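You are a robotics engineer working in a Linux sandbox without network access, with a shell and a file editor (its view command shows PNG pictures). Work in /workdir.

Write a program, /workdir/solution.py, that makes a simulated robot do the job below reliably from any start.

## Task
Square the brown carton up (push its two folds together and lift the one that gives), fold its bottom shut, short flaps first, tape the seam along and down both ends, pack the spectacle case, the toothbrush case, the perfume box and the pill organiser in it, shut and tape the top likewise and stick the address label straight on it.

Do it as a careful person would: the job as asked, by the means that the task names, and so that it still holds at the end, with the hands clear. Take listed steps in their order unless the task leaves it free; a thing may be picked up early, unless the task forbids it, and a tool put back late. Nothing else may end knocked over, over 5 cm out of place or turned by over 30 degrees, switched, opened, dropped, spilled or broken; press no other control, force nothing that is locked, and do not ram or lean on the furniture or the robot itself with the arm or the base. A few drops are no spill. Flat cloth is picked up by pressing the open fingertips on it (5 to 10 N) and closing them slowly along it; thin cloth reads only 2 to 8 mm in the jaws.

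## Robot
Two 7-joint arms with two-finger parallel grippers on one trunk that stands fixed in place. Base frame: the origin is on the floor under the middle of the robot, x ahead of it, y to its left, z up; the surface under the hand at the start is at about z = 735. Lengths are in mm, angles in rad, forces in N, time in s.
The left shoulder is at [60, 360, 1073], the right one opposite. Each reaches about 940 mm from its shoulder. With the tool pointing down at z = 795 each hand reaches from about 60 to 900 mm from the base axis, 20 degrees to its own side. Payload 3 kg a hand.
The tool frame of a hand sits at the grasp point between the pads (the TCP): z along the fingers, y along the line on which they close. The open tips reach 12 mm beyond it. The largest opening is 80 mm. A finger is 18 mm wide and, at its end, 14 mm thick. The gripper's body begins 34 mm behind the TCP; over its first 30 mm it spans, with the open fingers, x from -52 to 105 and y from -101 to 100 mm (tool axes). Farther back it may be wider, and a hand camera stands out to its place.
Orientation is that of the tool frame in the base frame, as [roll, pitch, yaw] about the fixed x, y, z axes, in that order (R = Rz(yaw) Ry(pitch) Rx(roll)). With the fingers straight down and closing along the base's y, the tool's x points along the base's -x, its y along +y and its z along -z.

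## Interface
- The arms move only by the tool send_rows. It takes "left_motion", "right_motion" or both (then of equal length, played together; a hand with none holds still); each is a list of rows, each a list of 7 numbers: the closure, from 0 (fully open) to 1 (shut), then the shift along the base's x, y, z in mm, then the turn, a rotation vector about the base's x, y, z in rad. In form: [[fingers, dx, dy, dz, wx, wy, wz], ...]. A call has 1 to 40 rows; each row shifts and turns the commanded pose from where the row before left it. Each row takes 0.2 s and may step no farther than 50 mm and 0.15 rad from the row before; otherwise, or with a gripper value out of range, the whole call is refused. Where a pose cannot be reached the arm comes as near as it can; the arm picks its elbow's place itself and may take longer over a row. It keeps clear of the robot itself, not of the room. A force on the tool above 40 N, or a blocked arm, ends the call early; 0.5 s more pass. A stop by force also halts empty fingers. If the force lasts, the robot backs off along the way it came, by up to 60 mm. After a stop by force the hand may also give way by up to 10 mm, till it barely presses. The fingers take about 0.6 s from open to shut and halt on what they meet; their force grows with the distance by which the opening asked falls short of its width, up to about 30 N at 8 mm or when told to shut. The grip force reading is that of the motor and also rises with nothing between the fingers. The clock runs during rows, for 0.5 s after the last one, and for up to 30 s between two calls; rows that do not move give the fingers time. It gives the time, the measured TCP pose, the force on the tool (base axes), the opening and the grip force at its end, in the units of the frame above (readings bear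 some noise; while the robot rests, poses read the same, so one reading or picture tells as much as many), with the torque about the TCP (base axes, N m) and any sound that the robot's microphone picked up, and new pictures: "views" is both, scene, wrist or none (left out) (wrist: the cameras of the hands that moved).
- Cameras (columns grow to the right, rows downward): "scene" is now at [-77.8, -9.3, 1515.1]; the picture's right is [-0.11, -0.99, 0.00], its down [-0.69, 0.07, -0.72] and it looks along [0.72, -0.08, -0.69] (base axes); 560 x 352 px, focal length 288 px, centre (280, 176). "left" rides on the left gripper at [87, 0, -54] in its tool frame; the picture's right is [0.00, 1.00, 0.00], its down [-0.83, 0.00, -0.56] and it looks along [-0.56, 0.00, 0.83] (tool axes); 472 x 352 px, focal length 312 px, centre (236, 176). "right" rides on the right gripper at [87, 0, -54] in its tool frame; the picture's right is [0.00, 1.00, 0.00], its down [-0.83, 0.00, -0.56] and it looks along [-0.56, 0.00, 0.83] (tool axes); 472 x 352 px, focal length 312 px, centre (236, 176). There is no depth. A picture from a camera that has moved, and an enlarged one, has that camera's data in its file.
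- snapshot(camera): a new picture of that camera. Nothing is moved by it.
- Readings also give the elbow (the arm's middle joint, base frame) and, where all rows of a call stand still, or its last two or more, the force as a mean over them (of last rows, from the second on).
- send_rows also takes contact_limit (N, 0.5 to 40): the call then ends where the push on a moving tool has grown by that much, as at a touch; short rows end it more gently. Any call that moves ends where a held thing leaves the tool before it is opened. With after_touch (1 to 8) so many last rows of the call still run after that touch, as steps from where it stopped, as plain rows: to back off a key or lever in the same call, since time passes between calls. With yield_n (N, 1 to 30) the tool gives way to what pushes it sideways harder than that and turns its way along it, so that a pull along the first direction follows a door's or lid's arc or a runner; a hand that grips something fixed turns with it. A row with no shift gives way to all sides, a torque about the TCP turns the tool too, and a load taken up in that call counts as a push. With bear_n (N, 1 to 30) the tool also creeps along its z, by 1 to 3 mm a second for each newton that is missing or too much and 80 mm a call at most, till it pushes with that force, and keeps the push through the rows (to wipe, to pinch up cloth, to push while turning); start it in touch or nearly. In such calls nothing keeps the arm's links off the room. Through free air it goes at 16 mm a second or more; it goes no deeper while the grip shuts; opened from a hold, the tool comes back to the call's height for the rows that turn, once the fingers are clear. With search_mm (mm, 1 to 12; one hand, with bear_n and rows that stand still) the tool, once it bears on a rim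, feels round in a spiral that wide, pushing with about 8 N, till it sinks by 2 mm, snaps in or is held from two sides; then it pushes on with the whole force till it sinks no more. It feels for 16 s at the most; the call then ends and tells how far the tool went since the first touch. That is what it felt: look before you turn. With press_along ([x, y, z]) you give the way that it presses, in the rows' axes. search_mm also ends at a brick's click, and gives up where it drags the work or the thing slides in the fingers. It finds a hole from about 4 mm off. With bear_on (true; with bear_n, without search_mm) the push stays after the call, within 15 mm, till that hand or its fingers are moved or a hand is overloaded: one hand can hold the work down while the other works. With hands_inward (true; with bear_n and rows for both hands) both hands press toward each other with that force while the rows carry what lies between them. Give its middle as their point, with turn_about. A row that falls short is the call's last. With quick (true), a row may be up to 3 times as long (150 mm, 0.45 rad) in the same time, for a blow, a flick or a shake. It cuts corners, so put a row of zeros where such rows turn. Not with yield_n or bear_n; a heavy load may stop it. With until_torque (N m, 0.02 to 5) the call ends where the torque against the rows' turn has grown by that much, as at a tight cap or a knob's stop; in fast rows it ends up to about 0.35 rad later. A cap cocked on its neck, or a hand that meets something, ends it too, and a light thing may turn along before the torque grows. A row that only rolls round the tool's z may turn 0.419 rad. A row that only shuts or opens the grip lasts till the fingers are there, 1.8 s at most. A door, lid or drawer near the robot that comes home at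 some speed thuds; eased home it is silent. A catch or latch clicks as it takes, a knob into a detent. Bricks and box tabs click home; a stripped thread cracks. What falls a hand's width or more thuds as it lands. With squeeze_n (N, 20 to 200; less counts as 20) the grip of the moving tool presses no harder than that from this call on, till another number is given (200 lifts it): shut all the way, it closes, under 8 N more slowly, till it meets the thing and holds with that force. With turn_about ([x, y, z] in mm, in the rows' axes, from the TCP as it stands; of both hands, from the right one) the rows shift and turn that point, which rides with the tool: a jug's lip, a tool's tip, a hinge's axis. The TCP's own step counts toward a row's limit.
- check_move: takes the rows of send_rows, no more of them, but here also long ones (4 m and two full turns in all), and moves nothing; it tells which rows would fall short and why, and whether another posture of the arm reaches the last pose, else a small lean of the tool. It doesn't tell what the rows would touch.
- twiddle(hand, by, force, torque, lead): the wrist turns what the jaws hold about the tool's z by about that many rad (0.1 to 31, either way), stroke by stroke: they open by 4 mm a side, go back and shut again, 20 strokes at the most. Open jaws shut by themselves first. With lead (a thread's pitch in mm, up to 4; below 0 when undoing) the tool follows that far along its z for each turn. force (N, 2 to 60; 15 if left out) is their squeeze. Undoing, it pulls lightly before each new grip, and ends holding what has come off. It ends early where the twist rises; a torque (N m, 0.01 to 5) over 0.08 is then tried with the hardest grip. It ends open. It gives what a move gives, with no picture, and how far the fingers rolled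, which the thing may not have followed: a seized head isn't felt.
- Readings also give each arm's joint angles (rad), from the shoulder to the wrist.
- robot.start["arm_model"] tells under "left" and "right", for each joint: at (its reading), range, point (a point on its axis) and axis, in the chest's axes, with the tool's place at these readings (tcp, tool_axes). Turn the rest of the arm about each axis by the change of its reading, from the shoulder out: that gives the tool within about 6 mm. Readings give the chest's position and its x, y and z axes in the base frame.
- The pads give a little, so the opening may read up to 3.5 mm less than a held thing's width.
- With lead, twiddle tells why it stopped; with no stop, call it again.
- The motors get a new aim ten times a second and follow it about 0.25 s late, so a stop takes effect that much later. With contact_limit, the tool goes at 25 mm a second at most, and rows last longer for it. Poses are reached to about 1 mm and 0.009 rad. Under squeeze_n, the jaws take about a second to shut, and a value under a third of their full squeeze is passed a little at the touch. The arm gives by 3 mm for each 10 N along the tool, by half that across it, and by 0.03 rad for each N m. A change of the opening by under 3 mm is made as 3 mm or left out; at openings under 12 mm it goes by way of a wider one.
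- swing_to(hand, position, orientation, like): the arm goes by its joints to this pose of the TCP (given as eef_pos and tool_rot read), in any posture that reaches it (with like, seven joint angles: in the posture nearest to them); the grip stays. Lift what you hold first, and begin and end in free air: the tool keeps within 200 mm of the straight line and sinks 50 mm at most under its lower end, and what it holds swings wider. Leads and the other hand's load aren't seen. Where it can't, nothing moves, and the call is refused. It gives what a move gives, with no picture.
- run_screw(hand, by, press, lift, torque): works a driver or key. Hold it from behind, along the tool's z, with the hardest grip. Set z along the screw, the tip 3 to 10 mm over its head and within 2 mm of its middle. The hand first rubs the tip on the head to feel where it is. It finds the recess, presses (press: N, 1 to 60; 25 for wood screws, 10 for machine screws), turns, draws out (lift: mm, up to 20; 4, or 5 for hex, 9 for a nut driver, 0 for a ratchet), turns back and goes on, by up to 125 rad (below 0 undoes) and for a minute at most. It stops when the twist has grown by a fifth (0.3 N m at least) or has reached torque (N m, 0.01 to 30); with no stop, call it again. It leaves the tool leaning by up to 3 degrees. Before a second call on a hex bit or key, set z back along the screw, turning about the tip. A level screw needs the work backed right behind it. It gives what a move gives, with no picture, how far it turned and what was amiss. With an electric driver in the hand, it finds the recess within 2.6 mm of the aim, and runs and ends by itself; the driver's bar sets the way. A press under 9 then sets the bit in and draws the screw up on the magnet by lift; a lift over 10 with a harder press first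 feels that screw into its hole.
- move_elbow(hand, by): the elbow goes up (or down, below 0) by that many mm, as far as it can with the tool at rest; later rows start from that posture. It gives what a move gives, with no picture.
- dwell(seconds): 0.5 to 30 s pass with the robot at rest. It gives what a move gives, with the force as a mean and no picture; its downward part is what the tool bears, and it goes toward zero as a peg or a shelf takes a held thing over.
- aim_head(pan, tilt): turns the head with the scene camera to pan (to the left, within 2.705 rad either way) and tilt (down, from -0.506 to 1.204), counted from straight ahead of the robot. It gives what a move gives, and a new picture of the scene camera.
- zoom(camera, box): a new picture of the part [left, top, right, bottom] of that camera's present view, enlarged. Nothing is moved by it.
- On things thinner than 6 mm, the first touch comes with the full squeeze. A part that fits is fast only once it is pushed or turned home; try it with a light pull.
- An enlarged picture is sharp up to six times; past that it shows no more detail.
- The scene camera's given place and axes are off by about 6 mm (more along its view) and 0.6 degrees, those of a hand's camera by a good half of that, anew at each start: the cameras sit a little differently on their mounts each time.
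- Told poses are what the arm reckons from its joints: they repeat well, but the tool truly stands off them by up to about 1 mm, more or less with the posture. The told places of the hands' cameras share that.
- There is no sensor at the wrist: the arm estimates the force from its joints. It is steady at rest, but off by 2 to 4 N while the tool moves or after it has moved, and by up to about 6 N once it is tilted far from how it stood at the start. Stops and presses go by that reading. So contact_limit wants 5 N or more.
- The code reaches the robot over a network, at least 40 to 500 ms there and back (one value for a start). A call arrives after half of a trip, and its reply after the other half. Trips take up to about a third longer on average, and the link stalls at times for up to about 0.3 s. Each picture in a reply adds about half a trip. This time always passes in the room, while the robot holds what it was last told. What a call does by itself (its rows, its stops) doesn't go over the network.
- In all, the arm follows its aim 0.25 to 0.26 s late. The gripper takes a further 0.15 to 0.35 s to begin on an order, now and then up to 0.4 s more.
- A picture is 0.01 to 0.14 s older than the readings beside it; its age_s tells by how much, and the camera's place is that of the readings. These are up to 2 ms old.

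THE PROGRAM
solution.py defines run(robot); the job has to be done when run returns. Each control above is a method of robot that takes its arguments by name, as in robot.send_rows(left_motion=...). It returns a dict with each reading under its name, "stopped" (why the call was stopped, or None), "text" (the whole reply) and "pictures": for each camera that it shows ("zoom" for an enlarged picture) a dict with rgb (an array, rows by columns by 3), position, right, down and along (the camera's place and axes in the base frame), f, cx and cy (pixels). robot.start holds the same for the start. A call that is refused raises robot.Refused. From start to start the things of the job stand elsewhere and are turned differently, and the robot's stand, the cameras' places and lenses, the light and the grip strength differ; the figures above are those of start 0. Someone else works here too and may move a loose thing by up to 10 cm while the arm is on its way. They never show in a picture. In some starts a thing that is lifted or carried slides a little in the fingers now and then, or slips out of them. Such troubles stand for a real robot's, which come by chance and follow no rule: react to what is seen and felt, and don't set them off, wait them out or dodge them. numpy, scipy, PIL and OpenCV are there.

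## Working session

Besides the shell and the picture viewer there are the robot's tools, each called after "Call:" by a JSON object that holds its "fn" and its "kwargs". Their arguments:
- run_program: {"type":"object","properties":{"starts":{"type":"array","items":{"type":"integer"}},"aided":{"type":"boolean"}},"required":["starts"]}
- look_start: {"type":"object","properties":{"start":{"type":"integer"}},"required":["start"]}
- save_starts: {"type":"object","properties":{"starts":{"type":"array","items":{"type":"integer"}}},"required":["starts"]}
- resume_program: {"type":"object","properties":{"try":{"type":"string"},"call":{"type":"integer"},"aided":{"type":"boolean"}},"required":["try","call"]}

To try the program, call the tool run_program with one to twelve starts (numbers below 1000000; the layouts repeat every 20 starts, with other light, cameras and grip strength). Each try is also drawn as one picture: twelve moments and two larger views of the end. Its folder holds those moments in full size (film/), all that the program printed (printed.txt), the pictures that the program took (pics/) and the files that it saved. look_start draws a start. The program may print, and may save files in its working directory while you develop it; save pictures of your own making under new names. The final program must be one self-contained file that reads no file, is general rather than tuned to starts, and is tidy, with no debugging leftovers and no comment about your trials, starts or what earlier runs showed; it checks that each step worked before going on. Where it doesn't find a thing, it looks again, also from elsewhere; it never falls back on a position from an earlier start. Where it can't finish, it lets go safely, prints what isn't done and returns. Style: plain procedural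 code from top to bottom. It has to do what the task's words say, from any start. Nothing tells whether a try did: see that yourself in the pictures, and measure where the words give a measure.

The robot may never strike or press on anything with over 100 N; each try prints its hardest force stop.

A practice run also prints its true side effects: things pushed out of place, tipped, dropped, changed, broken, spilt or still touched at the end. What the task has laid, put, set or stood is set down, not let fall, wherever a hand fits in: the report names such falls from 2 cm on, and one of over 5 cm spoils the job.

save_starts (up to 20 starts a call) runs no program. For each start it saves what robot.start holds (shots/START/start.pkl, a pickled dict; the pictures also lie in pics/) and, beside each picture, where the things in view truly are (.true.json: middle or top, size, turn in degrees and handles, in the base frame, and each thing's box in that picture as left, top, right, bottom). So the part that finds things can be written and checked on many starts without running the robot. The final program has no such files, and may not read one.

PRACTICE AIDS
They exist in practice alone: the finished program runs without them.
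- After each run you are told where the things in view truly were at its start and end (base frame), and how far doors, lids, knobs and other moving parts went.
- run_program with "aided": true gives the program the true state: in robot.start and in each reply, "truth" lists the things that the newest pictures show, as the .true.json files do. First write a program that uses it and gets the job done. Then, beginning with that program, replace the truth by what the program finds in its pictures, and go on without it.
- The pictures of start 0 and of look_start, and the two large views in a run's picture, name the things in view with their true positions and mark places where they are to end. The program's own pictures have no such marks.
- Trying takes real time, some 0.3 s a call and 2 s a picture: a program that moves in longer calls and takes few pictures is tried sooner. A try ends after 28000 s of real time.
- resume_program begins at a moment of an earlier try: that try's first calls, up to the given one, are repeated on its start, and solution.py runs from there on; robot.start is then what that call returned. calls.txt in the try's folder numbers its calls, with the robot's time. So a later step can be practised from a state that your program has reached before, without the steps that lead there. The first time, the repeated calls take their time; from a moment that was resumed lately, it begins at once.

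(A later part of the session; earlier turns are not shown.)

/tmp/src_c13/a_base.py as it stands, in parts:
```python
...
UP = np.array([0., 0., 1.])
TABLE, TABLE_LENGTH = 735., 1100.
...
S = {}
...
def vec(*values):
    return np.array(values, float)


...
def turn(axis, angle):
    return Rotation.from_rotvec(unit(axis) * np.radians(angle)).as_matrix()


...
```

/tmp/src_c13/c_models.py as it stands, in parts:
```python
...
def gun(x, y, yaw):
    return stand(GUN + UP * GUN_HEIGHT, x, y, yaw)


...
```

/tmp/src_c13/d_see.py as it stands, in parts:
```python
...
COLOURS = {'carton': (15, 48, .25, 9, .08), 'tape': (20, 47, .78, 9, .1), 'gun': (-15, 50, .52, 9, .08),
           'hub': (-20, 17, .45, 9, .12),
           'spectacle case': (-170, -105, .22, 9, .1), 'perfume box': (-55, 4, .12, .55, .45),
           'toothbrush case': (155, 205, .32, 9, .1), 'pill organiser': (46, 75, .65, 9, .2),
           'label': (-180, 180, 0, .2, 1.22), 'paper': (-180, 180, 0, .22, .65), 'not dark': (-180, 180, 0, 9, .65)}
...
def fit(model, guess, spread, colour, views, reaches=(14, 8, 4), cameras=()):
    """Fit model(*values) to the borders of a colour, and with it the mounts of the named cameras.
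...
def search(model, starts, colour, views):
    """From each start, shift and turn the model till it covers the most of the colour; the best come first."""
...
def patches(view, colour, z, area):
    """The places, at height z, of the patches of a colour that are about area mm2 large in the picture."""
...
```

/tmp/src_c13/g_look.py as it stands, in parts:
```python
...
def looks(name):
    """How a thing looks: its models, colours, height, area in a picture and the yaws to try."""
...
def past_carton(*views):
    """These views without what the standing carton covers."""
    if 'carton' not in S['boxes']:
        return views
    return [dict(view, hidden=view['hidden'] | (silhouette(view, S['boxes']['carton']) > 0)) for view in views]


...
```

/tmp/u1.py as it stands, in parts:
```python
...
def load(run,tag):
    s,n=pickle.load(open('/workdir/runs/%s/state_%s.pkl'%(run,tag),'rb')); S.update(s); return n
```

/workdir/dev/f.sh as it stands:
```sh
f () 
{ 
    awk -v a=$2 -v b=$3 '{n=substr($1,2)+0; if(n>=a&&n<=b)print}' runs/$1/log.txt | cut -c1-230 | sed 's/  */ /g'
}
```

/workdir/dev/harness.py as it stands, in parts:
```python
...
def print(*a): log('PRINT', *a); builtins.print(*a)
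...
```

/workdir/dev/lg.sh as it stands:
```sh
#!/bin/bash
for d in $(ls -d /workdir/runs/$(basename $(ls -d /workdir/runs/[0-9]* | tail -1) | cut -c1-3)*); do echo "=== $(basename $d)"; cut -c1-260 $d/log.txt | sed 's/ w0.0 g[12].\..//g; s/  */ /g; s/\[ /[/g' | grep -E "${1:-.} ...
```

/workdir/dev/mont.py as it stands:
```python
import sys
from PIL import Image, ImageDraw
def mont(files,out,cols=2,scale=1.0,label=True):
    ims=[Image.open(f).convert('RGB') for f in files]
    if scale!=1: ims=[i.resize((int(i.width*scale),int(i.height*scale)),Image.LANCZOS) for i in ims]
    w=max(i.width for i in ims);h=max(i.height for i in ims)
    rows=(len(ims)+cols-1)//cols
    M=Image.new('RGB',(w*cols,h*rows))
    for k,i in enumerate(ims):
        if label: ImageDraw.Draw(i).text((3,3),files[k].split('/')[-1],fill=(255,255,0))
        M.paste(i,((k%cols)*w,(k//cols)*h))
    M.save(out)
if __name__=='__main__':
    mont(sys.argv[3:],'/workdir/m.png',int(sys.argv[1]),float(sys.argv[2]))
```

```bash
cd /workdir; dev/lg.sh 'FAIL|PRINT|taped F|heard|mark 16|thud|MISS'; grep -h -A3 -i "side effects" runs/109*/printed.txt | head -5
```

```text
=== 109_start51
[61] PRINT Trying again, because something is in the way of the fingers
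[146] MISS right [2.6 0.6 10.9] F [1.0, 2.0, 16.1] [0.405, 0.616, 0.197, 1.515, -0.133, 1.014, -1.623]
[194] MISS left [-1.3 -1. -9.5] F [-0.2, -0.8, -2.3] [-0.084, 0.466, 0.574, 1.84, 0.218, 0.77, -1.382]
[406] send_rows heard: thud | stopped in row 10 (right hand): the held thing left the tool; the commanded pose is now the measured one
[406] PRINT Trying again, because a move was stopped: stopped in row 10 (right hand): the held thing left the tool; the commanded pose is now the measured one
[460] MISS left [-0.5 0.1 -9.3] F [-1.0, -1.4, -1.7] [-0.264, 1.119, 0.834, 1.115, 0.01, 1.358, -1.864]
[485] taped False [81, 83, 81, 82, 80, 82, 82, 79, 79, 78, 79, 77, 78, 78, 78, 76, 75, 76, 76, 75, 74, 75, 77, 48, 49, 45, 44, 54, 1, 0, 20]
[521] MISS left [-0.7 0.6 -10.1] F [-0.6, -2.1, -1.4] [-0.005, 0.648, 0.518, 1.791, 0.168, 0.675, -1.456]
[535] MISS left [0.2 -0.6 -9.6] F [-0.8, -0.5, -3.9] [-0.171, 1.052, 0.656, 1.105, 0.185, 1.372, -1.944]
[644] == mark 16 t=1151
=== 109_start55
[114] MISS right [1.6 1.8 9.2] F [0.4, -0.4, 15.4] [0.407, 0.754, 0.169, 1.285, -0.127, 1.105, -1.669]
[172] MISS left [-1. 0.1 -9.2] F [0.0, 0.1, -0.3] [-0.37, 0.81, 0.984, 1.621, -0.323, 0.88, -1.082]
[184] MISS left [-1.1 -0.2 -9.4] F [0.9, -1.8, -2.1] [-0.241, 1.229, 1.059, 0.784, -0.188, 1.569, -1.688]
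[362] MISS right [1.9 1.1 9.4] F [0.5, 0.9, 12.5] [0.391, 0.75, 0.133, 1.513, -0.117, 0.874, -1.628]
[422] MISS left [-0.5 0.3 -9. ] F [1.3, -0.4, -0.2] [-0.298, 1.07, 1.028, 1.541, -0.59, 0.853, -1.037]
[434] MISS left [-11.5 -7.7 -31.4] F [0.2, 1.1, 0.0] [0.028, 1.497, 1.117, 0.41, -0.36, 1.646, -1.799]
[539] == mark 16 t=1048
=== 109_start56
[97] MISS right [1.1 2. 10.7] F [2.6, 0.1, 13.9] [0.412, 0.606, 0.195, 1.534, -0.136, 1.005, -1.614]
[369] MISS left [-1. 0.5 -9.5] F [-0.1, 0.2, 1.3] [0.086, 0.607, 0.419, 1.81, 0.272, 0.665, -1.499]
[485] == mark 16 t=957
=== 109_start57
[114] MISS right [2.1 2.6 9.6] F [-1.1, -0.3, 14.0] [0.375, 0.609, 0.229, 1.536, -0.152, 1.007, -1.618]
[281] swing_to heard: thud | stopped (right hand): the held thing left the tool; the commanded pose is now the measured one
[281] PRINT Trying again, because a swing was stopped: stopped (right hand): the held thing left the tool; the commanded pose is now the measured one
[362] MISS right [2.4 1.4 8.7] F [-0.5, 0.8, 13.1] [0.475, 0.717, 0.105, 1.574, -0.091, 0.841, -1.634]
[406] MISS left [-0.7 0.5 -10.1] F [1.1, 0.5, -0.7] [0.024, 0.649, 0.497, 1.778, 0.178, 0.67, -1.44]
[418] MISS left [-0.5 -0.8 -9. ] F [0.4, -0.2, -1.2] [-0.164, 1.044, 0.644, 1.117, 0.204, 1.354, -1.939]
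[523] == mark 16 t=1025
=== 109_start60
[82] send_rows heard: thud
[171] MISS right [0.7 0.1 9.7] F [1.7, 0.8, 12.9] [0.075, 0.534, 0.461, 1.714, -0.284, 0.949, -1.564]
[215] MISS left [-0.9 -0.2 -10.1] F [0.9, 0.0, -3.1] [-0.073, 0.635, 0.716, 1.676, -0.016, 0.805, -1.199]
[225] MISS left [-0.8 -0.7 -10.1] F [-1.4, 0.7, -1.3] [-0.175, 1.037, 0.846, 1.042, 0.07, 1.41, -1.745]
[232] PRINT Trying again, because a move was stopped: stopped in row 9 (right hand): the held thing left the tool; the commanded pose is now the measured one
[421] MISS right [2.7 1.4 9.1] F [1.7, -0.3, 12.5] [0.452, 0.641, 0.028, 1.705, -0.019, 0.789, -1.651]
[477] MISS left [-2.4 0.8 -9.9] F [-1.1, 1.6, -2.2] [0.04, 1.426, 1.023, 0.489, -0.251, 1.637, -1.808]
[582] == mark 16 t=1334
=== 109_start61
[114] MISS right [2.2 1.4 10.6] F [1.1, 0.6, 15.3] [0.41, 0.607, 0.197, 1.532, -0.133, 1.002, -1.611]
[385] MISS left [-0.7 1.2 -9.8] F [1.5, -1.8, 0.0] [0.08, 0.607, 0.424, 1.812, 0.267, 0.665, -1.494]
[502] == mark 16 t=907
=== 109_start62
[115] MISS right [1.7 1.8 9.7] F [0.3, 0.4, 15.5] [0.175, 0.632, 0.386, 1.536, -0.264, 1.014, -1.625]
[175] MISS left [-1.4 -0.7 -9.1] F [1.1, -0.4, -1.0] [-0.038, 0.642, 0.635, 1.621, 0.033, 0.81, -1.201]
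[360] MISS right [3.2 0.5 8.9] F [-0.6, 1.2, 15.0] [0.471, 0.667, 0.033, 1.658, -0.028, 0.808, -1.618]
[433] MISS left [-3.8 -0.4 -13.6] F [2.1, -2.1, -0.3] [0.009, 1.482, 1.21, 0.459, -0.449, 1.691, -1.805]
[538] == mark 16 t=983
=== 109_start63
[114] MISS right [1.5 2.3 10. ] F [0.7, 1.2, 15.1] [0.398, 0.614, 0.213, 1.525, -0.145, 1.009, -1.611]
[232] PRINT Trying again, because something is in the way of the fingers
[515] == mark 16 t=926
```

```bash
cd /workdir; . dev/f.sh; f 109_start60 60 135; echo; f 109_start55 425 440; cat runs/109_start60/printed.txt; sed -n 70,100p runs/109_start60/calls.txt | cut -c1-150
```

```text
[61] send_rows stopped in row 8 (right hand): touch
[66] flat carton [ 680.8 -130.9 -8.6] err [-2.4 0.2 -0.6] [1.0, 1.0]
[73] flat carton ('left', 'right') [ 681.1 -131.1 -8.5] err [-2. 0.1 -0.5] [0.98, 0.98]
[82] send_rows heard: thud
[88] == mark 2 t=171
[88] ## square the carton up
[90] carton [679.1 -76.7 43.6 -0.5 -0.1 0.4 0.1 43.8] err [-60.2 -22.3 -0.4] [0.32, 0.9] ri=0.1
[94] carton [679.2 -77. 43.8 -0.2 -0.1 0.6 1.1 43.8] err [-60. -22.6 -0.2] [0.2, 0.91] ba=0.1 fr=0 le=-0 ri=0.1
[102] carton [688.1 -92.9 63.8 -1.4 0.4 1.3 2.2 47.3] err [-52.9 -42.9 -0.2] [0.12, 0.94] ri=0.1
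[108] carton [687.7 -93.2 64.3 -0.8 -0.4 3. 2.1 47.1] err [-53.3 -43.2 0.3] [0.13, 0.95] ba=-0.1 fr=0 le=-0 ri=0.1
[114] carton [683.8 -95.1 49.1 -1.3 -0.6 0.2 -0.1 4.4] err [-6.6 -4.2 0.1] [0.94] ri=0.1
[117] carton [683.7 -95.1 49.2 -1.1 -0.2 0.3 -0.2 4.4] err [-6.8 -4.2 0.2] [0.98] ba=-0.1 fr=0 le=-0 ri=0.1
[124] carton [ 673.8 -107.4 63.5 -1.8 -0. -1. -0.3 15.1] err [-15.2 -18.3 -0.5] [0.93] ri=0.1
[129] carton [ 673.4 -107.4 63.7 -1.8 -0.2 -0.9 -0.4 15.2] err [-15.5 -18.4 -0.3] [0.93] ba=-0.1 fr=0.2 le=-0 ri=0.1
[135] carton [682.5 -95.5 58.5 -1.7 -0.1 -1.5 -0.3 0.4] err [-2.9 -0.8 -0.5] [0.91] ri=0.1
[135] == mark 3 t=278
[135] ## bend the short bottom flaps in

[431] press 15.7 in 5 [1.3, 1.0, 4.2, 6.5, 7.1] F [-2.9, 5.9, -4.8]
[434] send_rows left hand out of reach, approached as far as the arm can: row 5 (row 5: the arm is stretched; short by 13.0 mm and 0.0 rad)
[434] MISS left [-11.5 -7.7 -31.4] F [0.2, 1.1, 0.0] [0.028, 1.497, 1.117, 0.41, -0.36, 1.646, -1.799]
[440] hub 49688 0.014 true tcp [56.6 -0.9 2.9] dir [93.9 16.5 -1. ] grip 39.1 F [-1.3, 0.3, -4.7]
Trying again, because a move was stopped: stopped in row 9 (right hand): the held thing left the tool; the commanded pose is now the measured one
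70 122.9 s send_rows
71 123.4 s zoom
72 124.2 s snapshot
73 124.9 s snapshot
74 127.4 s send_rows
75 130.2 s send_rows
76 131.6 s send_rows
77 133.4 s send_rows
78 136.8 s send_rows
79 139.1 s send_rows
80 143.2 s send_rows
81 146.8 s send_rows
82 151.9 s send_rows
83 155.7 s send_rows
84 157.8 s send_rows
85 162.8 s send_rows
86 164.7 s send_rows
87 168.4 s swing_to
88 171.8 s swing_to
89 172.3 s zoom
90 173.4 s zoom
91 177.2 s swing_to
92 178.8 s send_rows
93 179.3 s zoom
94 180.4 s zoom
95 183.3 s send_rows
96 185.3 s send_rows
97 188.2 s send_rows
98 190.0 s send_rows
99 191.4 s send_rows
100 194.1 s swing_to
```

View /workdir/runs/109_start60/film.png

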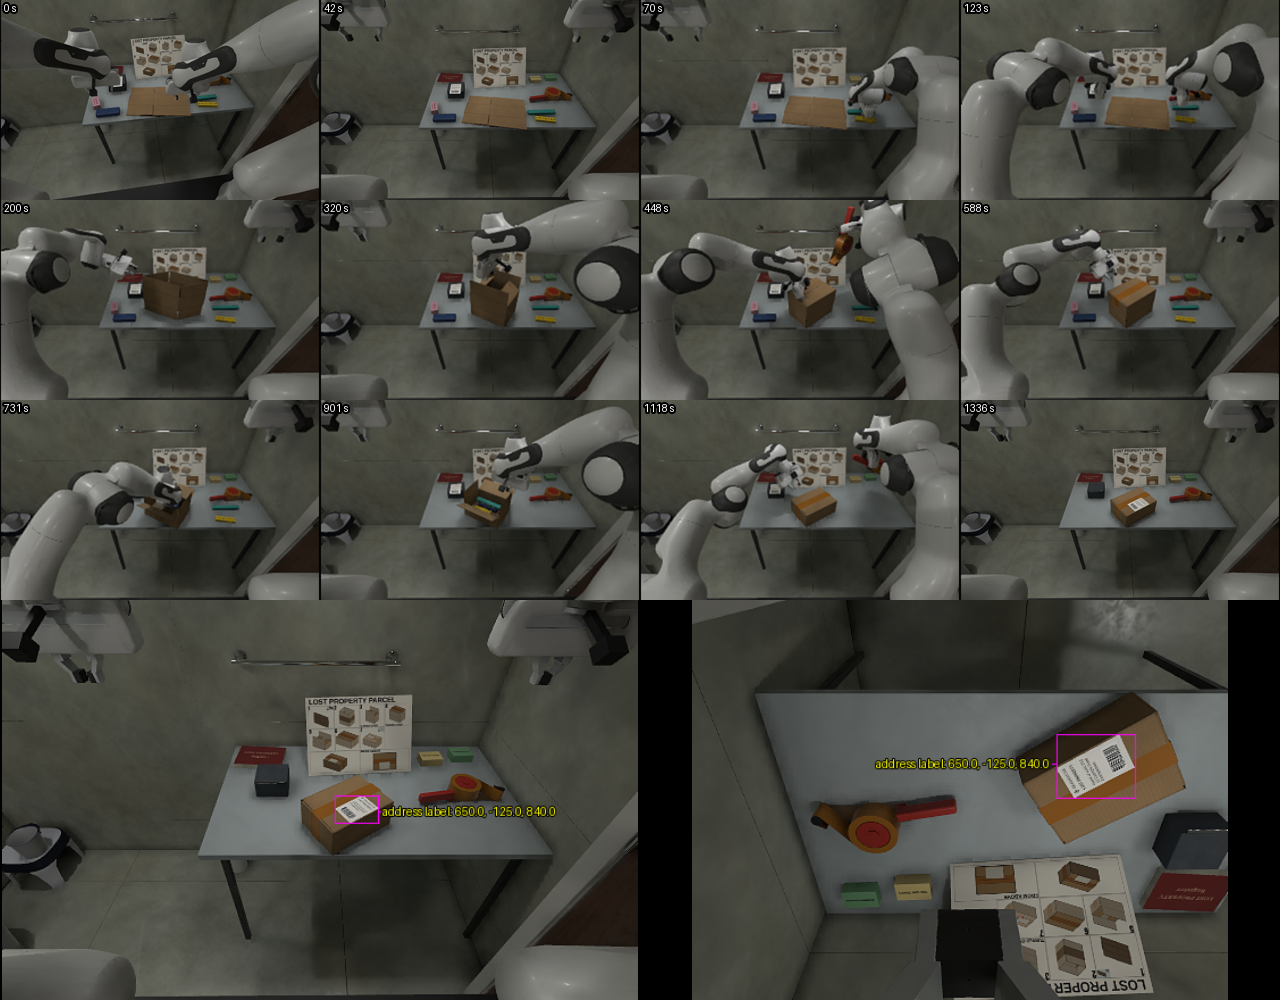

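```bash
cd /workdir; for s in 40 51; do echo == $s; grep -E "tape gun|PRINT|FAIL|flipped|goal" runs/098_start$s/log.txt | cut -c1-200 | tail -32; done; cat /tmp/u4.py; cat /tmp/u1.py
```

```text
== 40
[153] tape gun ('right',) [ 797.  -428.   -80.6] err [-1.   0.   0.4] [0.86, 0.86, 0.47, 0.41]
[153] goal 50 [ 718.3 -490.1  -30.6]
[170] {'name': 'red tape gun', 'centre': [800.0, -558.0, 770.0], 'size': [307.0, 125.0, 58.0], 'yaw': -29.0, 'tilt': 173, 'foot_top_z': [723.0, 817.0], 'handles': [[727.0, -498.0, 780.0]]}
[170] == mark flipped t=320
[174] tape gun ('right',) [ 725.8 -499.1  -29.4] err [-1.2 -1.1 -0.4] [0.28, 0.27, 0.52, 0.27]
[178] tape gun ('right',) [ 716.  -493.1  -29.9] err [-11.    4.9  -0.9] [0.86, 0.64]
[182] tape gun ('right',) [ 726.4 -499.2  -29.3] err [-0.6 -1.2 -0.3] [0.27, 0.39, 0.58, 0.58]
[187] tape gun ('right',) [ 716.2 -493.   -29.8] err [-10.8   5.   -0.8] [0.86, 0.66]
[191] tape gun ('right',) [ 726.3 -499.2  -29.4] err [-0.7 -1.2 -0.4] [0.27, 0.37, 0.58, 0.58]
[196] tape gun ('right',) [ 716.  -493.   -29.9] err [-11.    5.   -0.9] [0.85, 0.67]
[196] PRINT Trying again, because the tape gun does not keep still
[204] tape gun ('right',) [ 726.4 -499.   -29.4] err [-0.6 -1.  -0.4] [0.27, 0.38, 0.59, 0.58]
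[209] tape gun ('right',) [ 716.1 -492.9  -29.9] err [-10.9   5.1  -0.9] [0.86, 0.65]
[213] tape gun ('right',) [ 726.1 -499.1  -29.4] err [-0.9 -1.1 -0.4] [0.27, 0.38, 0.58, 0.57]
[218] tape gun ('right',) [ 716.2 -493.   -29.9] err [-10.8   5.   -0.9] [0.86, 0.63]
[222] tape gun ('right',) [ 726.1 -499.1  -29.4] err [-0.9 -1.1 -0.4] [0.27, 0.4, 0.58, 0.58]
[226] tape gun ('right',) [ 715.9 -492.8  -29.7] err [-11.1   5.2  -0.7] [0.86, 0.64]
[226] PRINT Trying again, because the tape gun does not keep still
[234] tape gun ('right',) [ 726.2 -499.2  -29.4] err [-0.8 -1.2 -0.4] [0.27, 0.38, 0.58, 0.58]
[238] tape gun ('right',) [ 716.  -493.1  -30. ] err [-11.    4.9  -1. ] [0.77, 0.65]
[242] tape gun ('right',) [ 726.4 -498.8  -29.4] err [-0.6 -0.8 -0.4] [0.28, 0.37, 0.58, 0.58]
[247] tape gun ('right',) [ 715.7 -493.   -29.9] err [-11.3   5.   -0.9] [0.85, 0.67]
[251] tape gun ('right',) [ 726.3 -499.2  -29.5] err [-0.7 -1.2 -0.5] [0.28, 0.38, 0.59, 0.59]
[256] tape gun ('right',) [ 716.  -493.1  -29.9] err [-11.    4.9  -0.9] [0.85, 0.66]
[256] PRINT Trying again, because the tape gun does not keep still
[264] tape gun ('right',) [ 726.4 -499.   -29.5] err [-0.6 -1.  -0.5] [0.28, 0.38, 0.57, 0.58]
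[269] tape gun ('right',) [ 716.1 -493.1  -29.9] err [-10.9   4.9  -0.9] [0.86, 0.65]
[273] tape gun ('right',) [ 726.2 -499.1  -29.4] err [-0.8 -1.1 -0.4] [0.27, 0.38, 0.58, 0.58]
[277] tape gun ('right',) [ 716.1 -492.9  -29.9] err [-10.9   5.1  -0.9] [0.85, 0.64]
[281] tape gun ('right',) [ 726.2 -498.9  -29.4] err [-0.8 -0.9 -0.4] [0.27, 0.37, 0.58, 0.58]
[286] tape gun ('right',) [ 715.8 -492.9  -29.9] err [-11.2   5.1  -0.9] [0.85, 0.65]
[286] FAILED RuntimeError('the tape gun does not keep still') [('extra_step', 1884), ('attempt', 937), ('tape', 1551), ('attempt', 937), ('roll_strip', 1503), ('take_gun', 1459), ('grasp_gun', 1424), 
== 51
[159] tape gun ('right',) [ 800.1 -300.7  -89. ] err [ 0.1  0.3 -0. ] [0.85, 0.85, 0.45, 0.45]
[159] goal 30 [ 747.4 -319.2  -59. ]
[177] {'name': 'red tape gun', 'centre': [788.0, -418.0, 768.0], 'size': [307.0, 125.0, 58.0], 'yaw': -59.0, 'tilt': 174, 'foot_top_z': [725.0, 812.0], 'handles': [[754.0, -329.0, 776.0]]}
[177] == mark flipped t=312
[184] tape gun ('right',) [ 770.9 -326.5  -63.7] err [16.9  2.5 -4.7] [0.17, 0.15, 0.27, 0.27, 0.22, 0.16, 0.6, 0.6]
[192] tape gun ('right',) [ 770.7 -326.5  -63.7] err [16.7  2.5 -4.7] [0.38, 0.38, 0.43, 0.43, 0.22, 0.16, 0.62, 0.61]
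[199] tape gun ('right',) [ 770.8 -326.6  -63.7] err [16.8  2.4 -4.7] [0.37, 0.37, 0.4, 0.41, 0.22, 0.16, 0.63, 0.63]
[207] tape gun ('right',) [ 770.8 -326.5  -63.8] err [16.8  2.5 -4.8] [0.36, 0.37, 0.41, 0.41, 0.24, 0.15, 0.61, 0.61]
[214] tape gun ('right',) [ 770.6 -326.4  -63.7] err [16.6  2.6 -4.7] [0.39, 0.37, 0.43, 0.43, 0.24, 0.17, 0.59, 0.61]
[221] tape gun ('right',) [ 770.6 -326.3  -63.8] err [16.6  2.7 -4.8] [0.4, 0.4, 0.42, 0.42, 0.22, 0.17, 0.63, 0.63]
[221] PRINT Trying again, because the tape gun does not keep still
[229] tape gun ('right',) [ 770.7 -326.5  -63.7] err [16.7  2.5 -4.7] [0.37, 0.36, 0.41, 0.4, 0.22, 0.18, 0.61, 0.6]
[236] tape gun ('right',) [ 770.8 -326.4  -63.8] err [16.8  2.6 -4.8] [0.36, 0.39, 0.42, 0.41, 0.22, 0.18, 0.62, 0.61]
[243] tape gun ('right',) [ 770.7 -326.5  -63.7] err [16.7  2.5 -4.7] [0.4, 0.39, 0.41, 0.42, 0.23, 0.17, 0.61, 0.6]
[251] tape gun ('right',) [ 770.8 -326.5  -63.8] err [16.8  2.5 -4.8] [0.35, 0.36, 0.37, 0.37, 0.24, 0.15, 0.61, 0.61]
[259] tape gun ('right',) [ 770.7 -326.5  -63.6] err [16.7  2.5 -4.6] [0.39, 0.37, 0.42, 0.43, 0.21, 0.18, 0.63, 0.63]
[267] tape gun ('right',) [ 770.7 -326.6  -63.7] err [16.7  2.4 -4.7] [0.39, 0.4, 0.39, 0.39, 0.22, 0.16, 0.6, 0.6]
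[267] PRINT Trying again, because the tape gun does not keep still
[276] tape gun ('right',) [ 770.6 -326.3  -63.7] err [16.6  2.7 -4.7] [0.4, 0.41, 0.39, 0.39, 0.23, 0.18, 0.62, 0.63]
[284] tape gun ('right',) [ 770.8 -326.7  -63.7] err [16.8  2.3 -4.7] [0.39, 0.39, 0.43, 0.42, 0.23, 0.17, 0.61, 0.61]
[291] tape gun ('right',) [ 770.8 -326.5  -63.7] err [16.8  2.5 -4.7] [0.38, 0.38, 0.45, 0.44, 0.23, 0.16, 0.6, 0.6]
[298] tape gun ('right',) [ 770.7 -326.5  -63.8] err [16.7  2.5 -4.8] [0.4, 0.41, 0.43, 0.4, 0.23, 0.16, 0.61, 0.61]
[305] tape gun ('right',) [ 770.7 -326.5  -63.8] err [16.7  2.5 -4.8] [0.36, 0.4, 0.41, 0.41, 0.24, 0.17, 0.61, 0.61]
[312] tape gun ('right',) [ 770.7 -326.4  -63.7] err [16.7  2.6 -4.7] [0.37, 0.37, 0.38, 0.38, 0.22, 0.16, 0.63, 0.63]
[312] PRINT Trying again, because the tape gun does not keep still
[321] tape gun ('right',) [ 770.7 -326.5  -63.7] err [16.7  2.5 -4.7] [0.39, 0.4, 0.39, 0.39, 0.23, 0.17, 0.61, 0.61]
[328] tape gun ('right',) [ 770.6 -326.4  -63.7] err [16.6  2.6 -4.7] [0.36, 0.37, 0.4, 0.4, 0.24, 0.17, 0.59, 0.6]
[335] tape gun ('right',) [ 770.7 -326.4  -63.8] err [16.7  2.6 -4.8] [0.39, 0.39, 0.46, 0.41, 0.22, 0.16, 0.61, 0.61]
[342] tape gun ('right',) [ 770.6 -326.4  -63.7] err [16.6  2.6 -4.7] [0.36, 0.38, 0.43, 0.43, 0.22, 0.15, 0.6, 0.61]
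[349] tape gun ('right',) [ 770.7 -326.5  -63.7] err [16.7  2.5 -4.7] [0.4, 0.39, 0.39, 0.41, 0.23, 0.16, 0.61, 0.61]
[356] tape gun ('right',) [ 770.6 -326.4  -63.8] err [16.6  2.6 -4.8] [0.41, 0.39, 0.41, 0.41, 0.23, 0.15, 0.61, 0.61]
[356] FAILED RuntimeError('the tape gun does not keep still') [('extra_step', 1884), ('attempt', 937), ('tape', 1551), ('attempt', 937), ('roll_strip', 1503), ('take_gun', 1459), ('grasp_gun', 1424), 
exec(open('/tmp/u1.py').read())
import time
for f in ['097_start49/a.pkl','097_start49/b.pkl','095_start51/gun.pkl']:
    d=pickle.load(open('/workdir/runs/'+f,'rb')); S.clear(); S.update(d['S']); t=d['TR']['red tape gun']; print(f,t['handles'],t['yaw'],t['tilt'])
    for views in (d['views'],d['views'][:1],d['views'][1:]):
        views=past_carton(*[{k:x for k,x in v.items() if k not in COLOURS} for v in views])
        models, colours, z, area, yaws = looks('tape gun'); t0=time.time()
        starts=lambda model:[(*(spot - model(0, 0, yaw).mean((0, 1)))[:2], yaw) for spot in patches(views[0], colours[0], z, area) for yaw in yaws]
        print([(model.__name__[:3],*[x.round(2).tolist() for x in fit(model, guess, (50, 50, 30), 'gun', views)]) for model in models for guess in search(model, starts(model), colours[0], views)[:2]],'%.1f s'%(time.time()-t0))
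import glob,pickle,numpy as np
exec(''.join(open(f).read() for f in sorted(glob.glob('/workdir/src/?_*.py'))))
np.set_printoptions(precision=1,suppress=True,linewidth=200)
def load(run,tag):
    s,n=pickle.load(open('/workdir/runs/%s/state_%s.pkl'%(run,tag),'rb')); S.update(s); return n
```

```bash
cd /workdir; for f in $(grep -l "left the tool" runs/0[6-9]*/log.txt runs/1*/log.txt); do echo "== $f"; grep -E "^\[[0-9]+\] (##|tape gun|.*left the tool|FAILED|== mark 16)" $f | grep -v PRINT | awk '/##/{st=$0} /left the tool/{print st; print substr($0,1,70); n=2; next} n>0&&!/##/{print substr($0,1,130); n--} /mark 16/{print}' | sed 's/  */ /g' | head -12; done
```

```text
== runs/068_start16/log.txt

[22] STOPPED send_rows t=215.6 l: p[696.9 28.9 938.6] F[-1.8 -1. 17.

[23] STOPPED send_rows t=216.2 l: p[696.8 28.9 938.6] F[-1.3 -1.9 17.
== runs/077_start0/log.txt
[324] ## tape
[356] swing_to heard: thud | stopped (right hand): the held thing l
[324] ## tape
[356] FAILED RuntimeError('a swing was stopped: stopped (right hand): 
[324] ## tape
[356] l p[730.7 16. 903. ] F[-0.5 -3.3 -6.6] w47.9 g0.0 r p[ 799.6 
== runs/083_start0/log.txt
[259] ## pack the perfume box
[269] send_rows heard: thud | stopped in row 4 (left hand): the hel
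[259] ## pack the perfume box
[296] send_rows stopped in row 3 (left hand): the held thing left t
[418] tape gun ('right',) [ 798. -430.1 -79. ] err [-0. -1.1 1. ] [0.66, 0.66]
[463] tape gun ('right',) [ 798.4 -429.8 -78.5] err [ 0.4 -0.8 0.5] [0.65, 0.64]
== runs/085_start1/log.txt
[127] ## tape the bottom
[169] swing_to heard: thud | stopped (right hand): the held thing l
[214] tape gun ('right',) [ 601.2 -389.9 6.5] err [ 0.2 -8.9 3.5] [0.34, 0.29, 0.29, 0.11, 0.23, 0.19, 0.32, 0.2, 0.28, 0.26, 
[235] tape gun ('right',) [ 601.2 -390.1 6.7] err [ 0.2 -9.1 3.7] [0.41, 0.31, 0.08, 0.21, 0.27, 0.33, 0.2, 0.28, 0.26, 0.17, 
== runs/088_start1/log.txt
[270] ## pack the toothbrush case
[280] send_rows heard: thud | stopped in row 4 (right hand): the he
[384] tape gun ('right',) [ 812.6 -302.5 -89.1] err [-0.4 1.5 -0.1] [0.88, 0.88]
[388] tape gun ('right',) [ 812.5 -302.5 -89.1] err [-0.5 1.5 -0.1] [0.88, 0.88]
[380] ## tape the top
[394] send_rows stopped in row 4 (right hand): the held thing left 
[402] tape gun ('right',) [ 809.3 -298.4 -88.6] err [0.3 1.6 0.4] [0.89, 0.89]
[406] tape gun ('right',) [ 809.2 -298.9 -88.6] err [0.2 1.1 0.4] [0.89, 0.89]
== runs/093_start51/log.txt
[144] ## tape the bottom
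[154] send_rows heard: thud | stopped in row 7 (right hand): the he
[204] FAILED RuntimeError('swing_to was refused: it found no way there; nothing moved') [('attempt', 913), ('tape', 1496), ('attem
== runs/093_start58/log.txt
[266] ## pack the toothbrush case
[280] send_rows stopped in row 5 (right hand): the held thing left 
[396] tape gun ('right',) [ 871.1 -333.6 -101.7] err [ 2.1 -0.6 0.3] [0.73, 0.73]
[406] tape gun ('right',) [ 830.8 -332.8 -101.2] err [-0.2 -0.8 0.8] [0.92, 0.92]
[557] == mark 16 t=1047
== runs/109_start51/log.txt
[396] ## tape the top
[406] send_rows heard: thud | stopped in row 10 (right hand): the h
[414] tape gun ('right',) [ 706.1 -355.8 -71.9] err [-93.9 -51.8 17.1] [0.87, 0.53, 0.2, 0.15]
[418] tape gun ('right',) [ 705.6 -355.1 -71.9] err [-94.4 -51.1 17.1] [0.83, 0.83, 0.41, 0.21]
[644] == mark 16 t=1151
== runs/109_start57/log.txt
[269] ## pack the toothbrush case
[281] swing_to heard: thud | stopped (right hand): the held thing l
[379] tape gun ('right',) [ 838.6 -336.4 -80.6] err [-0.4 1.6 0.4] [0.85, 0.85, 0.26, 0.26]
[431] tape gun ('right',) [ 838.2 -336.9 -80.5] err [-0.8 1.1 0.5] [0.86, 0.86, 0.26, 0.28]
[523] == mark 16 t=1025
== runs/109_start60/log.txt
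[184] ## tape the bottom
[232] send_rows stopped in row 9 (right hand): the held thing left 
[240] tape gun ('right',) [ 786. -429.5 -77.8] err [-1. 1.5 0.2] [0.85, 0.85, 0.4, 0.4]
[244] tape gun ('right',) [ 785.8 -429.3 -77.8] err [-1.2 1.7 0.2] [0.84, 0.84, 0.4, 0.27]
[582] == mark 16 t=1334
```

```bash
cd /workdir; for s in 51 55 56 57 60 61 62 63; do echo "== $s"; grep -E "\] hub" runs/109_start$s/log.txt | sed 's/  */ /g; s/\[ /[/g' | awk '{printf "%s %s %s | ", $1,$3,$4}'; echo; done; grep -E "\] hub" runs/109_start51/log.txt | sed 's/  */ /g' | cut -c1-110;  ls runs/098_start51/*.pkl | head -40 | xargs -n1 basename | tr '\n' ' '; ls runs/098_start40/f1[78]*.pkl
```

```text
== 51
[167] 50744 0.000 | [176] 48898 0.038 | [179] 48951 0.037 | [214] 44978 0.114 | [404] 48980 0.037 | [422] 50567 0.031 | [431] 49137 0.030 | [434] 49206 0.028 | [466] 46201 0.086 | [496] 49342 0.024 | [505] 48604 0.018 | [508] 48613 0.018 | [541] 44376 0.101 | 
== 55
[135] 45971 0.000 | [149] 49097 0.109 | [158] 48043 0.024 | [161] 48149 0.021 | [190] 47859 0.026 | [384] 45972 0.118 | [398] 49966 0.118 | [407] 49175 0.024 | [410] 49396 0.020 | [440] 49688 0.014 | 
== 56
[118] 58050 0.000 | [127] 57539 0.024 | [130] 57574 0.022 | [160] 57849 0.014 | [346] 58658 0.011 | [355] 57946 0.022 | [358] 58055 0.019 | [386] 57666 0.017 | 
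== 57
[135] 50525 0.000 | [144] 49443 0.028 | [147] 49081 0.029 | [177] 49366 0.024 | [383] 50407 0.005 | [392] 49356 0.024 | [395] 49222 0.025 | [424] 49613 0.017 | 
== 60
[192] 53452 0.000 | [201] 53269 0.021 | [204] 53402 0.019 | [231] 53351 0.012 | [248] 55208 0.032 | [253] 54824 0.009 | [442] 55225 0.003 | [451] 54509 0.022 | [454] 54687 0.014 | [483] 54458 0.014 | 
== 61
[135] 49564 0.000 | [144] 48981 0.016 | [147] 48980 0.017 | [176] 48993 0.017 | [361] 50375 0.018 | [370] 50115 0.017 | [373] 50111 0.018 | [403] 49770 0.020 | 
== 62
[136] 48305 0.000 | [150] 53322 0.111 | [159] 51844 0.035 | [162] 51760 0.031 | [192] 50019 0.062 | [382] 51822 0.063 | [396] 54602 0.066 | [405] 53218 0.035 | [408] 53354 0.034 | [439] 52599 0.045 | 
== 63
[135] 47899 0.000 | [144] 47457 0.015 | [147] 47159 0.019 | [178] 47469 0.015 | [375] 47231 0.016 | [384] 46685 0.016 | [387] 46786 0.014 | [416] 46743 0.014 | 
[167] hub 50744 0.000 true tcp [56.5 0.1 3.3] dir [93.2 18. 0.4] grip 22.3 F [3.0, 0.0, 1.7]
[176] hub 48898 0.038 true tcp [56.6 0. 1.6] dir [93.4 17.4 -2.6] grip 21.9 F [0.1, -0.7, -3.7]
[179] hub 48951 0.037 true tcp [56.6 0.7 2.3] dir [93. 17.9 -2.1] grip 21.9 F [1.6, -1.1, 0.5]
[214] hub 44978 0.114 true tcp [54. -0.4 1.6] dir [94.3 16.6 -2.7] grip 22.3 F [0.9, -0.2, -2.8]
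[404] hub 48980 0.037 true tcp [55.5 0.1 2.6] dir [93.3 17.3 -0.4] grip 22.1 F [1.5, 0.0, 0.8]
[422] hub 50567 0.031 true tcp [56.6 0. 2.9] dir [93.2 17.9 -0. ] grip 22.1 F [2.3, -0.5, 4.0]
[431] hub 49137 0.030 true tcp [56.5 -0.4 2.2] dir [93.5 16.9 -1.5] grip 21.9 F [1.2, -1.6, -2.5]
[434] hub 49206 0.028 true tcp [57.1 -0.1 1.6] dir [93.4 17.3 -1.8] grip 21.9 F [1.7, -1.1, -0.7]
[466] hub 46201 0.086 true tcp [53.9 -0.1 2.5] dir [93.3 17.3 -1.8] grip 21.9 F [2.0, 0.1, -4.3]
[496] hub 49342 0.024 true tcp [55.7 -0.3 1.1] dir [93.2 16.9 -0.8] grip 22.0 F [1.7, -1.1, 0.5]
[505] hub 48604 0.018 true tcp [55.3 -0. 1.3] dir [93.5 17. -0.8] grip 21.7 F [0.4, 0.1, -3.3]
[508] hub 48613 0.018 true tcp [55.7 0.2 1.5] dir [93.4 17.3 -0.9] grip 21.8 F [0.0, -1.0, 0.2]
[541] hub 44376 0.101 true tcp [52.5 -0.1 2. ] dir [94.4 16.9 0.4] grip 21.8 F [3.0, 0.0, -3.0]
f024.pkl f042.pkl f054.pkl f059.pkl f071.pkl f079.pkl f095.pkl f096.pkl f097.pkl f102.pkl f106.pkl f107.pkl f110.pkl f117.pkl f122.pkl f139.pkl f145.pkl f150.pkl f159.pkl f181.pkl f189.pkl f196.pkl f204.pkl f211.pkl f218.pkl f226.pkl f233.pkl f240.pkl f248.pkl f256.pkl f264.pkl f273.pkl f281.pkl f288.pkl f295.pkl f302.pkl f309.pkl f318.pkl f325.pkl f332.pkl runs/098_start40/f174.pkl
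runs/098_start40/f178.pkl
runs/098_start40/f182.pkl
runs/098_start40/f187.pkl
```

```bash
cd /workdir; cat > /tmp/u6.py <<'E'
exec(open('/tmp/u1.py').read())
import time
def tipped(model):
    def m(x,y,yaw,lift,pitch,roll):
        b=model(0,0,0); c=vec(0,0,TABLE+29)
        b=(b-c)@(turn(vec(0,1,0),pitch)@turn(vec(1,0,0),roll)).T+c+lift*UP
        return b@turn(UP,yaw).T+vec(x,y,0)
    return m
for f in ['098_start51/f181.pkl','098_start51/f189.pkl','098_start51/f204.pkl','098_start40/f174.pkl','098_start40/f178.pkl','098_start40/f182.pkl','097_start49/a.pkl','097_start49/b.pkl','095_start51/gun.pkl']:
    d=pickle.load(open('/workdir/runs/'+f,'rb')); S.clear(); S.update(d['S']); t=d['TR']['red tape gun']; print(f,t['handles'],t['yaw'],t['tilt'],len(d['views']))
    views=past_carton(*[{k:x for k,x in v.items() if k not in COLOURS} for v in d['views']])
    models, colours, z, area, yaws = looks('tape gun'); t0=time.time()
    starts=lambda model:[S['place']['tape gun']]+[(*(spot - model(0, 0, yaw).mean((0, 1)))[:2], yaw) for spot in patches(views[0], colours[0], z, area) for yaw in yaws]
    for model in models:
        for guess in search(model, starts(model), colours[0], views)[:2]:
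            a=fit(model, guess, (50, 50, 30), 'gun', views); b=fit(tipped(model),(*guess,0,0,0),(50,50,30,15,6,10),'gun',views,(14,14,8,4))
            print('  ',model.__name__[:3],a[0],'%.2f'%a[1],'|',b[0],'%.2f'%b[1])
E
python3 /tmp/u6.py; python3 dev/mont.py 3 1 runs/098_start51/f189_0.png runs/098_start51/f189_1.png runs/098_start40/f174_1.png runs/098_start40/f178_0.png runs/098_start40/f178_1.png runs/098_start40/f174_0.png
```

```text
098_start51/f181.pkl [[754.0, -329.0, 776.0]] -59.0 174 2
   gun [ 765.2 -391.8 -100.1] 0.17 | [ 764.4 -390.8  -99.6    1.4    3.1    2.6] 0.15
   gun [ 765.2 -391.1  259.4] 0.15 | [ 764.1 -391.5  260.3    1.2    2.3    1.4] 0.15
   ove [ 750.4 -324.4  -56.9] 0.27 | [ 752.4 -328.3  -59.2   19.5    8.2   -5.6] 0.61
   ove [ 750.4 -324.4  -56.9] 0.27 | [ 752.4 -328.3  -59.2   19.5    8.2   -5.6] 0.61
098_start51/f189.pkl [[754.0, -329.0, 776.0]] -59.0 174 2
   gun [ 752.5 -328.6  -58.4] 0.38 | [ 753.6 -329.6  -58.7   14.1    2.4    1.8] 0.78
   gun [ 752.5 -328.6  -58.4] 0.38 | [ 753.6 -329.6  -58.6   14.1    2.4    1.8] 0.78
   ove [ 755.  -332.3  -57.9] 0.43 | [ 753.1 -329.8  -58.5   19.6    6.5    3.1] 0.82
   ove [ 755.  -332.3  -57.9] 0.43 | [ 753.1 -329.8  -58.5   19.6    6.5    3.1] 0.82
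098_start51/f204.pkl [[754.0, -329.0, 776.0]] -59.0 174 2
   gun [ 759.5 -340.2  -59. ] 0.36 | [ 753.6 -329.7  -58.7   14.     2.4    2. ] 0.79
   gun [ 752.7 -329.3  -59.1] 0.37 | [ 753.6 -329.7  -58.7   14.     2.4    2. ] 0.79
   ove [ 755.5 -332.8  -58.3] 0.41 | [ 753.1 -329.9  -58.5   19.6    6.5    3.5] 0.83
   ove [ 755.5 -332.9  -58.3] 0.41 | [ 753.1 -329.9  -58.5   19.6    6.5    3.5] 0.83
098_start40/f174.pkl [[727.0, -498.0, 780.0]] -29.0 173 2
   gun [ 772.5 -563.9  -70. ] 0.28 | [ 770.9 -562.9  -69.6    0.9   -1.1   -8.4] 0.30
   gun [ 772.5 -563.9  -70. ] 0.27 | [ 771.6 -563.1  -69.4    3.5   -1.4   -6.7] 0.30
   ove [ 725.8 -499.1  -29.4] 0.52 | [ 724.8 -498.1  -29.9   19.     9.3   -6.2] 0.69
   ove [ 817.1 -620.   147.8] 0.27 | [ 815.4 -622.6  150.8   -0.2   -3.    -2.4] 0.18
098_start40/f178.pkl [[727.0, -498.0, 780.0]] -29.0 173 2
   gun [ 716.  -493.1  -29.9] 0.86 | [ 726.3 -498.6  -29.5   18.2   -0.1   -1.1] 1.00
   ove [ 712.1 -491.3  -30. ] 0.64 | [ 724.5 -497.6  -29.7   18.9    4.8   -1.3] 0.84
098_start40/f182.pkl [[727.0, -498.0, 780.0]] -29.0 173 2
   gun [1051.5 -527.5  213.5] 0.27 | [1047.5 -545.9  206.7   -4.3   -1.    -9.4] 0.26
   gun [ 957.4 -615.9  155.5] 0.39 | [ 960.3 -603.8  160.     1.1   -2.4   -9.9] 0.41
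   ove [ 726.4 -499.2  -29.3] 0.58 | [ 726.  -498.3  -30.3   18.1    9.4   -5. ] 0.73
   ove [ 726.4 -499.2  -29.3] 0.58 | [ 726.  -498.3  -30.3   18.1    9.4   -4.9] 0.73
097_start49/a.pkl [[816.0, -310.0, 756.0]] -80.0 176 2
   gun [ 885.5 -550.9  112.6] 0.31 | [ 888.1 -549.1  113.4    7.9    1.1   -6.6] 0.33
   gun [ 802.6 -308.   -97.5] 0.24 | [ 803.2 -307.5  -97.2   -0.7   -0.     6.1] 0.24
   ove [ 814.7 -307.9  -80.5] 0.61 | [ 814.8 -306.9  -80.5   -0.8   -2.2   -4.4] 0.65
   ove [ 814.7 -307.9  -80.6] 0.61 | [ 814.8 -306.9  -80.5   -0.8   -2.1   -4.4] 0.66
097_start49/b.pkl [[812.0, -322.0, 764.0]] -80.0 0 2
   gun [ 811.6 -321.2  -79.8] 0.86 | [ 810.9 -321.   -79.9    0.6   -0.8   -2.5] 0.88
   gun [ 811.6 -321.2  -79.8] 0.86 | [ 811.  -321.   -79.8    0.5   -0.7   -2.3] 0.88
   ove [ 816.8 -570.7   81.1] 0.47 | [ 802.6 -564.6   75.6   10.2    1.3    4.6] 0.47
   ove [ 823.6 -317.7  -62.9] 0.23 | [ 822.  -317.5  -62.8    6.     3.1   -5.4] 0.30
095_start51/gun.pkl [[770.0, -312.0, 764.0]] -87.0 0 2
   gun [ 769.7 -311.8  -86.8] 0.85 | [ 769.2 -311.6  -86.8    1.1   -0.4   -1.7] 0.84
   gun [ 769.7 -311.8  -86.8] 0.85 | [ 769.2 -311.6  -86.8    1.1   -0.4   -1.7] 0.84
   ove [ 764.7 -568.3   83.7] 0.42 | [ 761.1 -567.    83.3    8.2   -0.2    5. ] 0.44
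   ove [ 778.6 -310.   -68.8] 0.25 | [ 781.  -311.5  -71.4    1.8    5.   -15.1] 0.31
```

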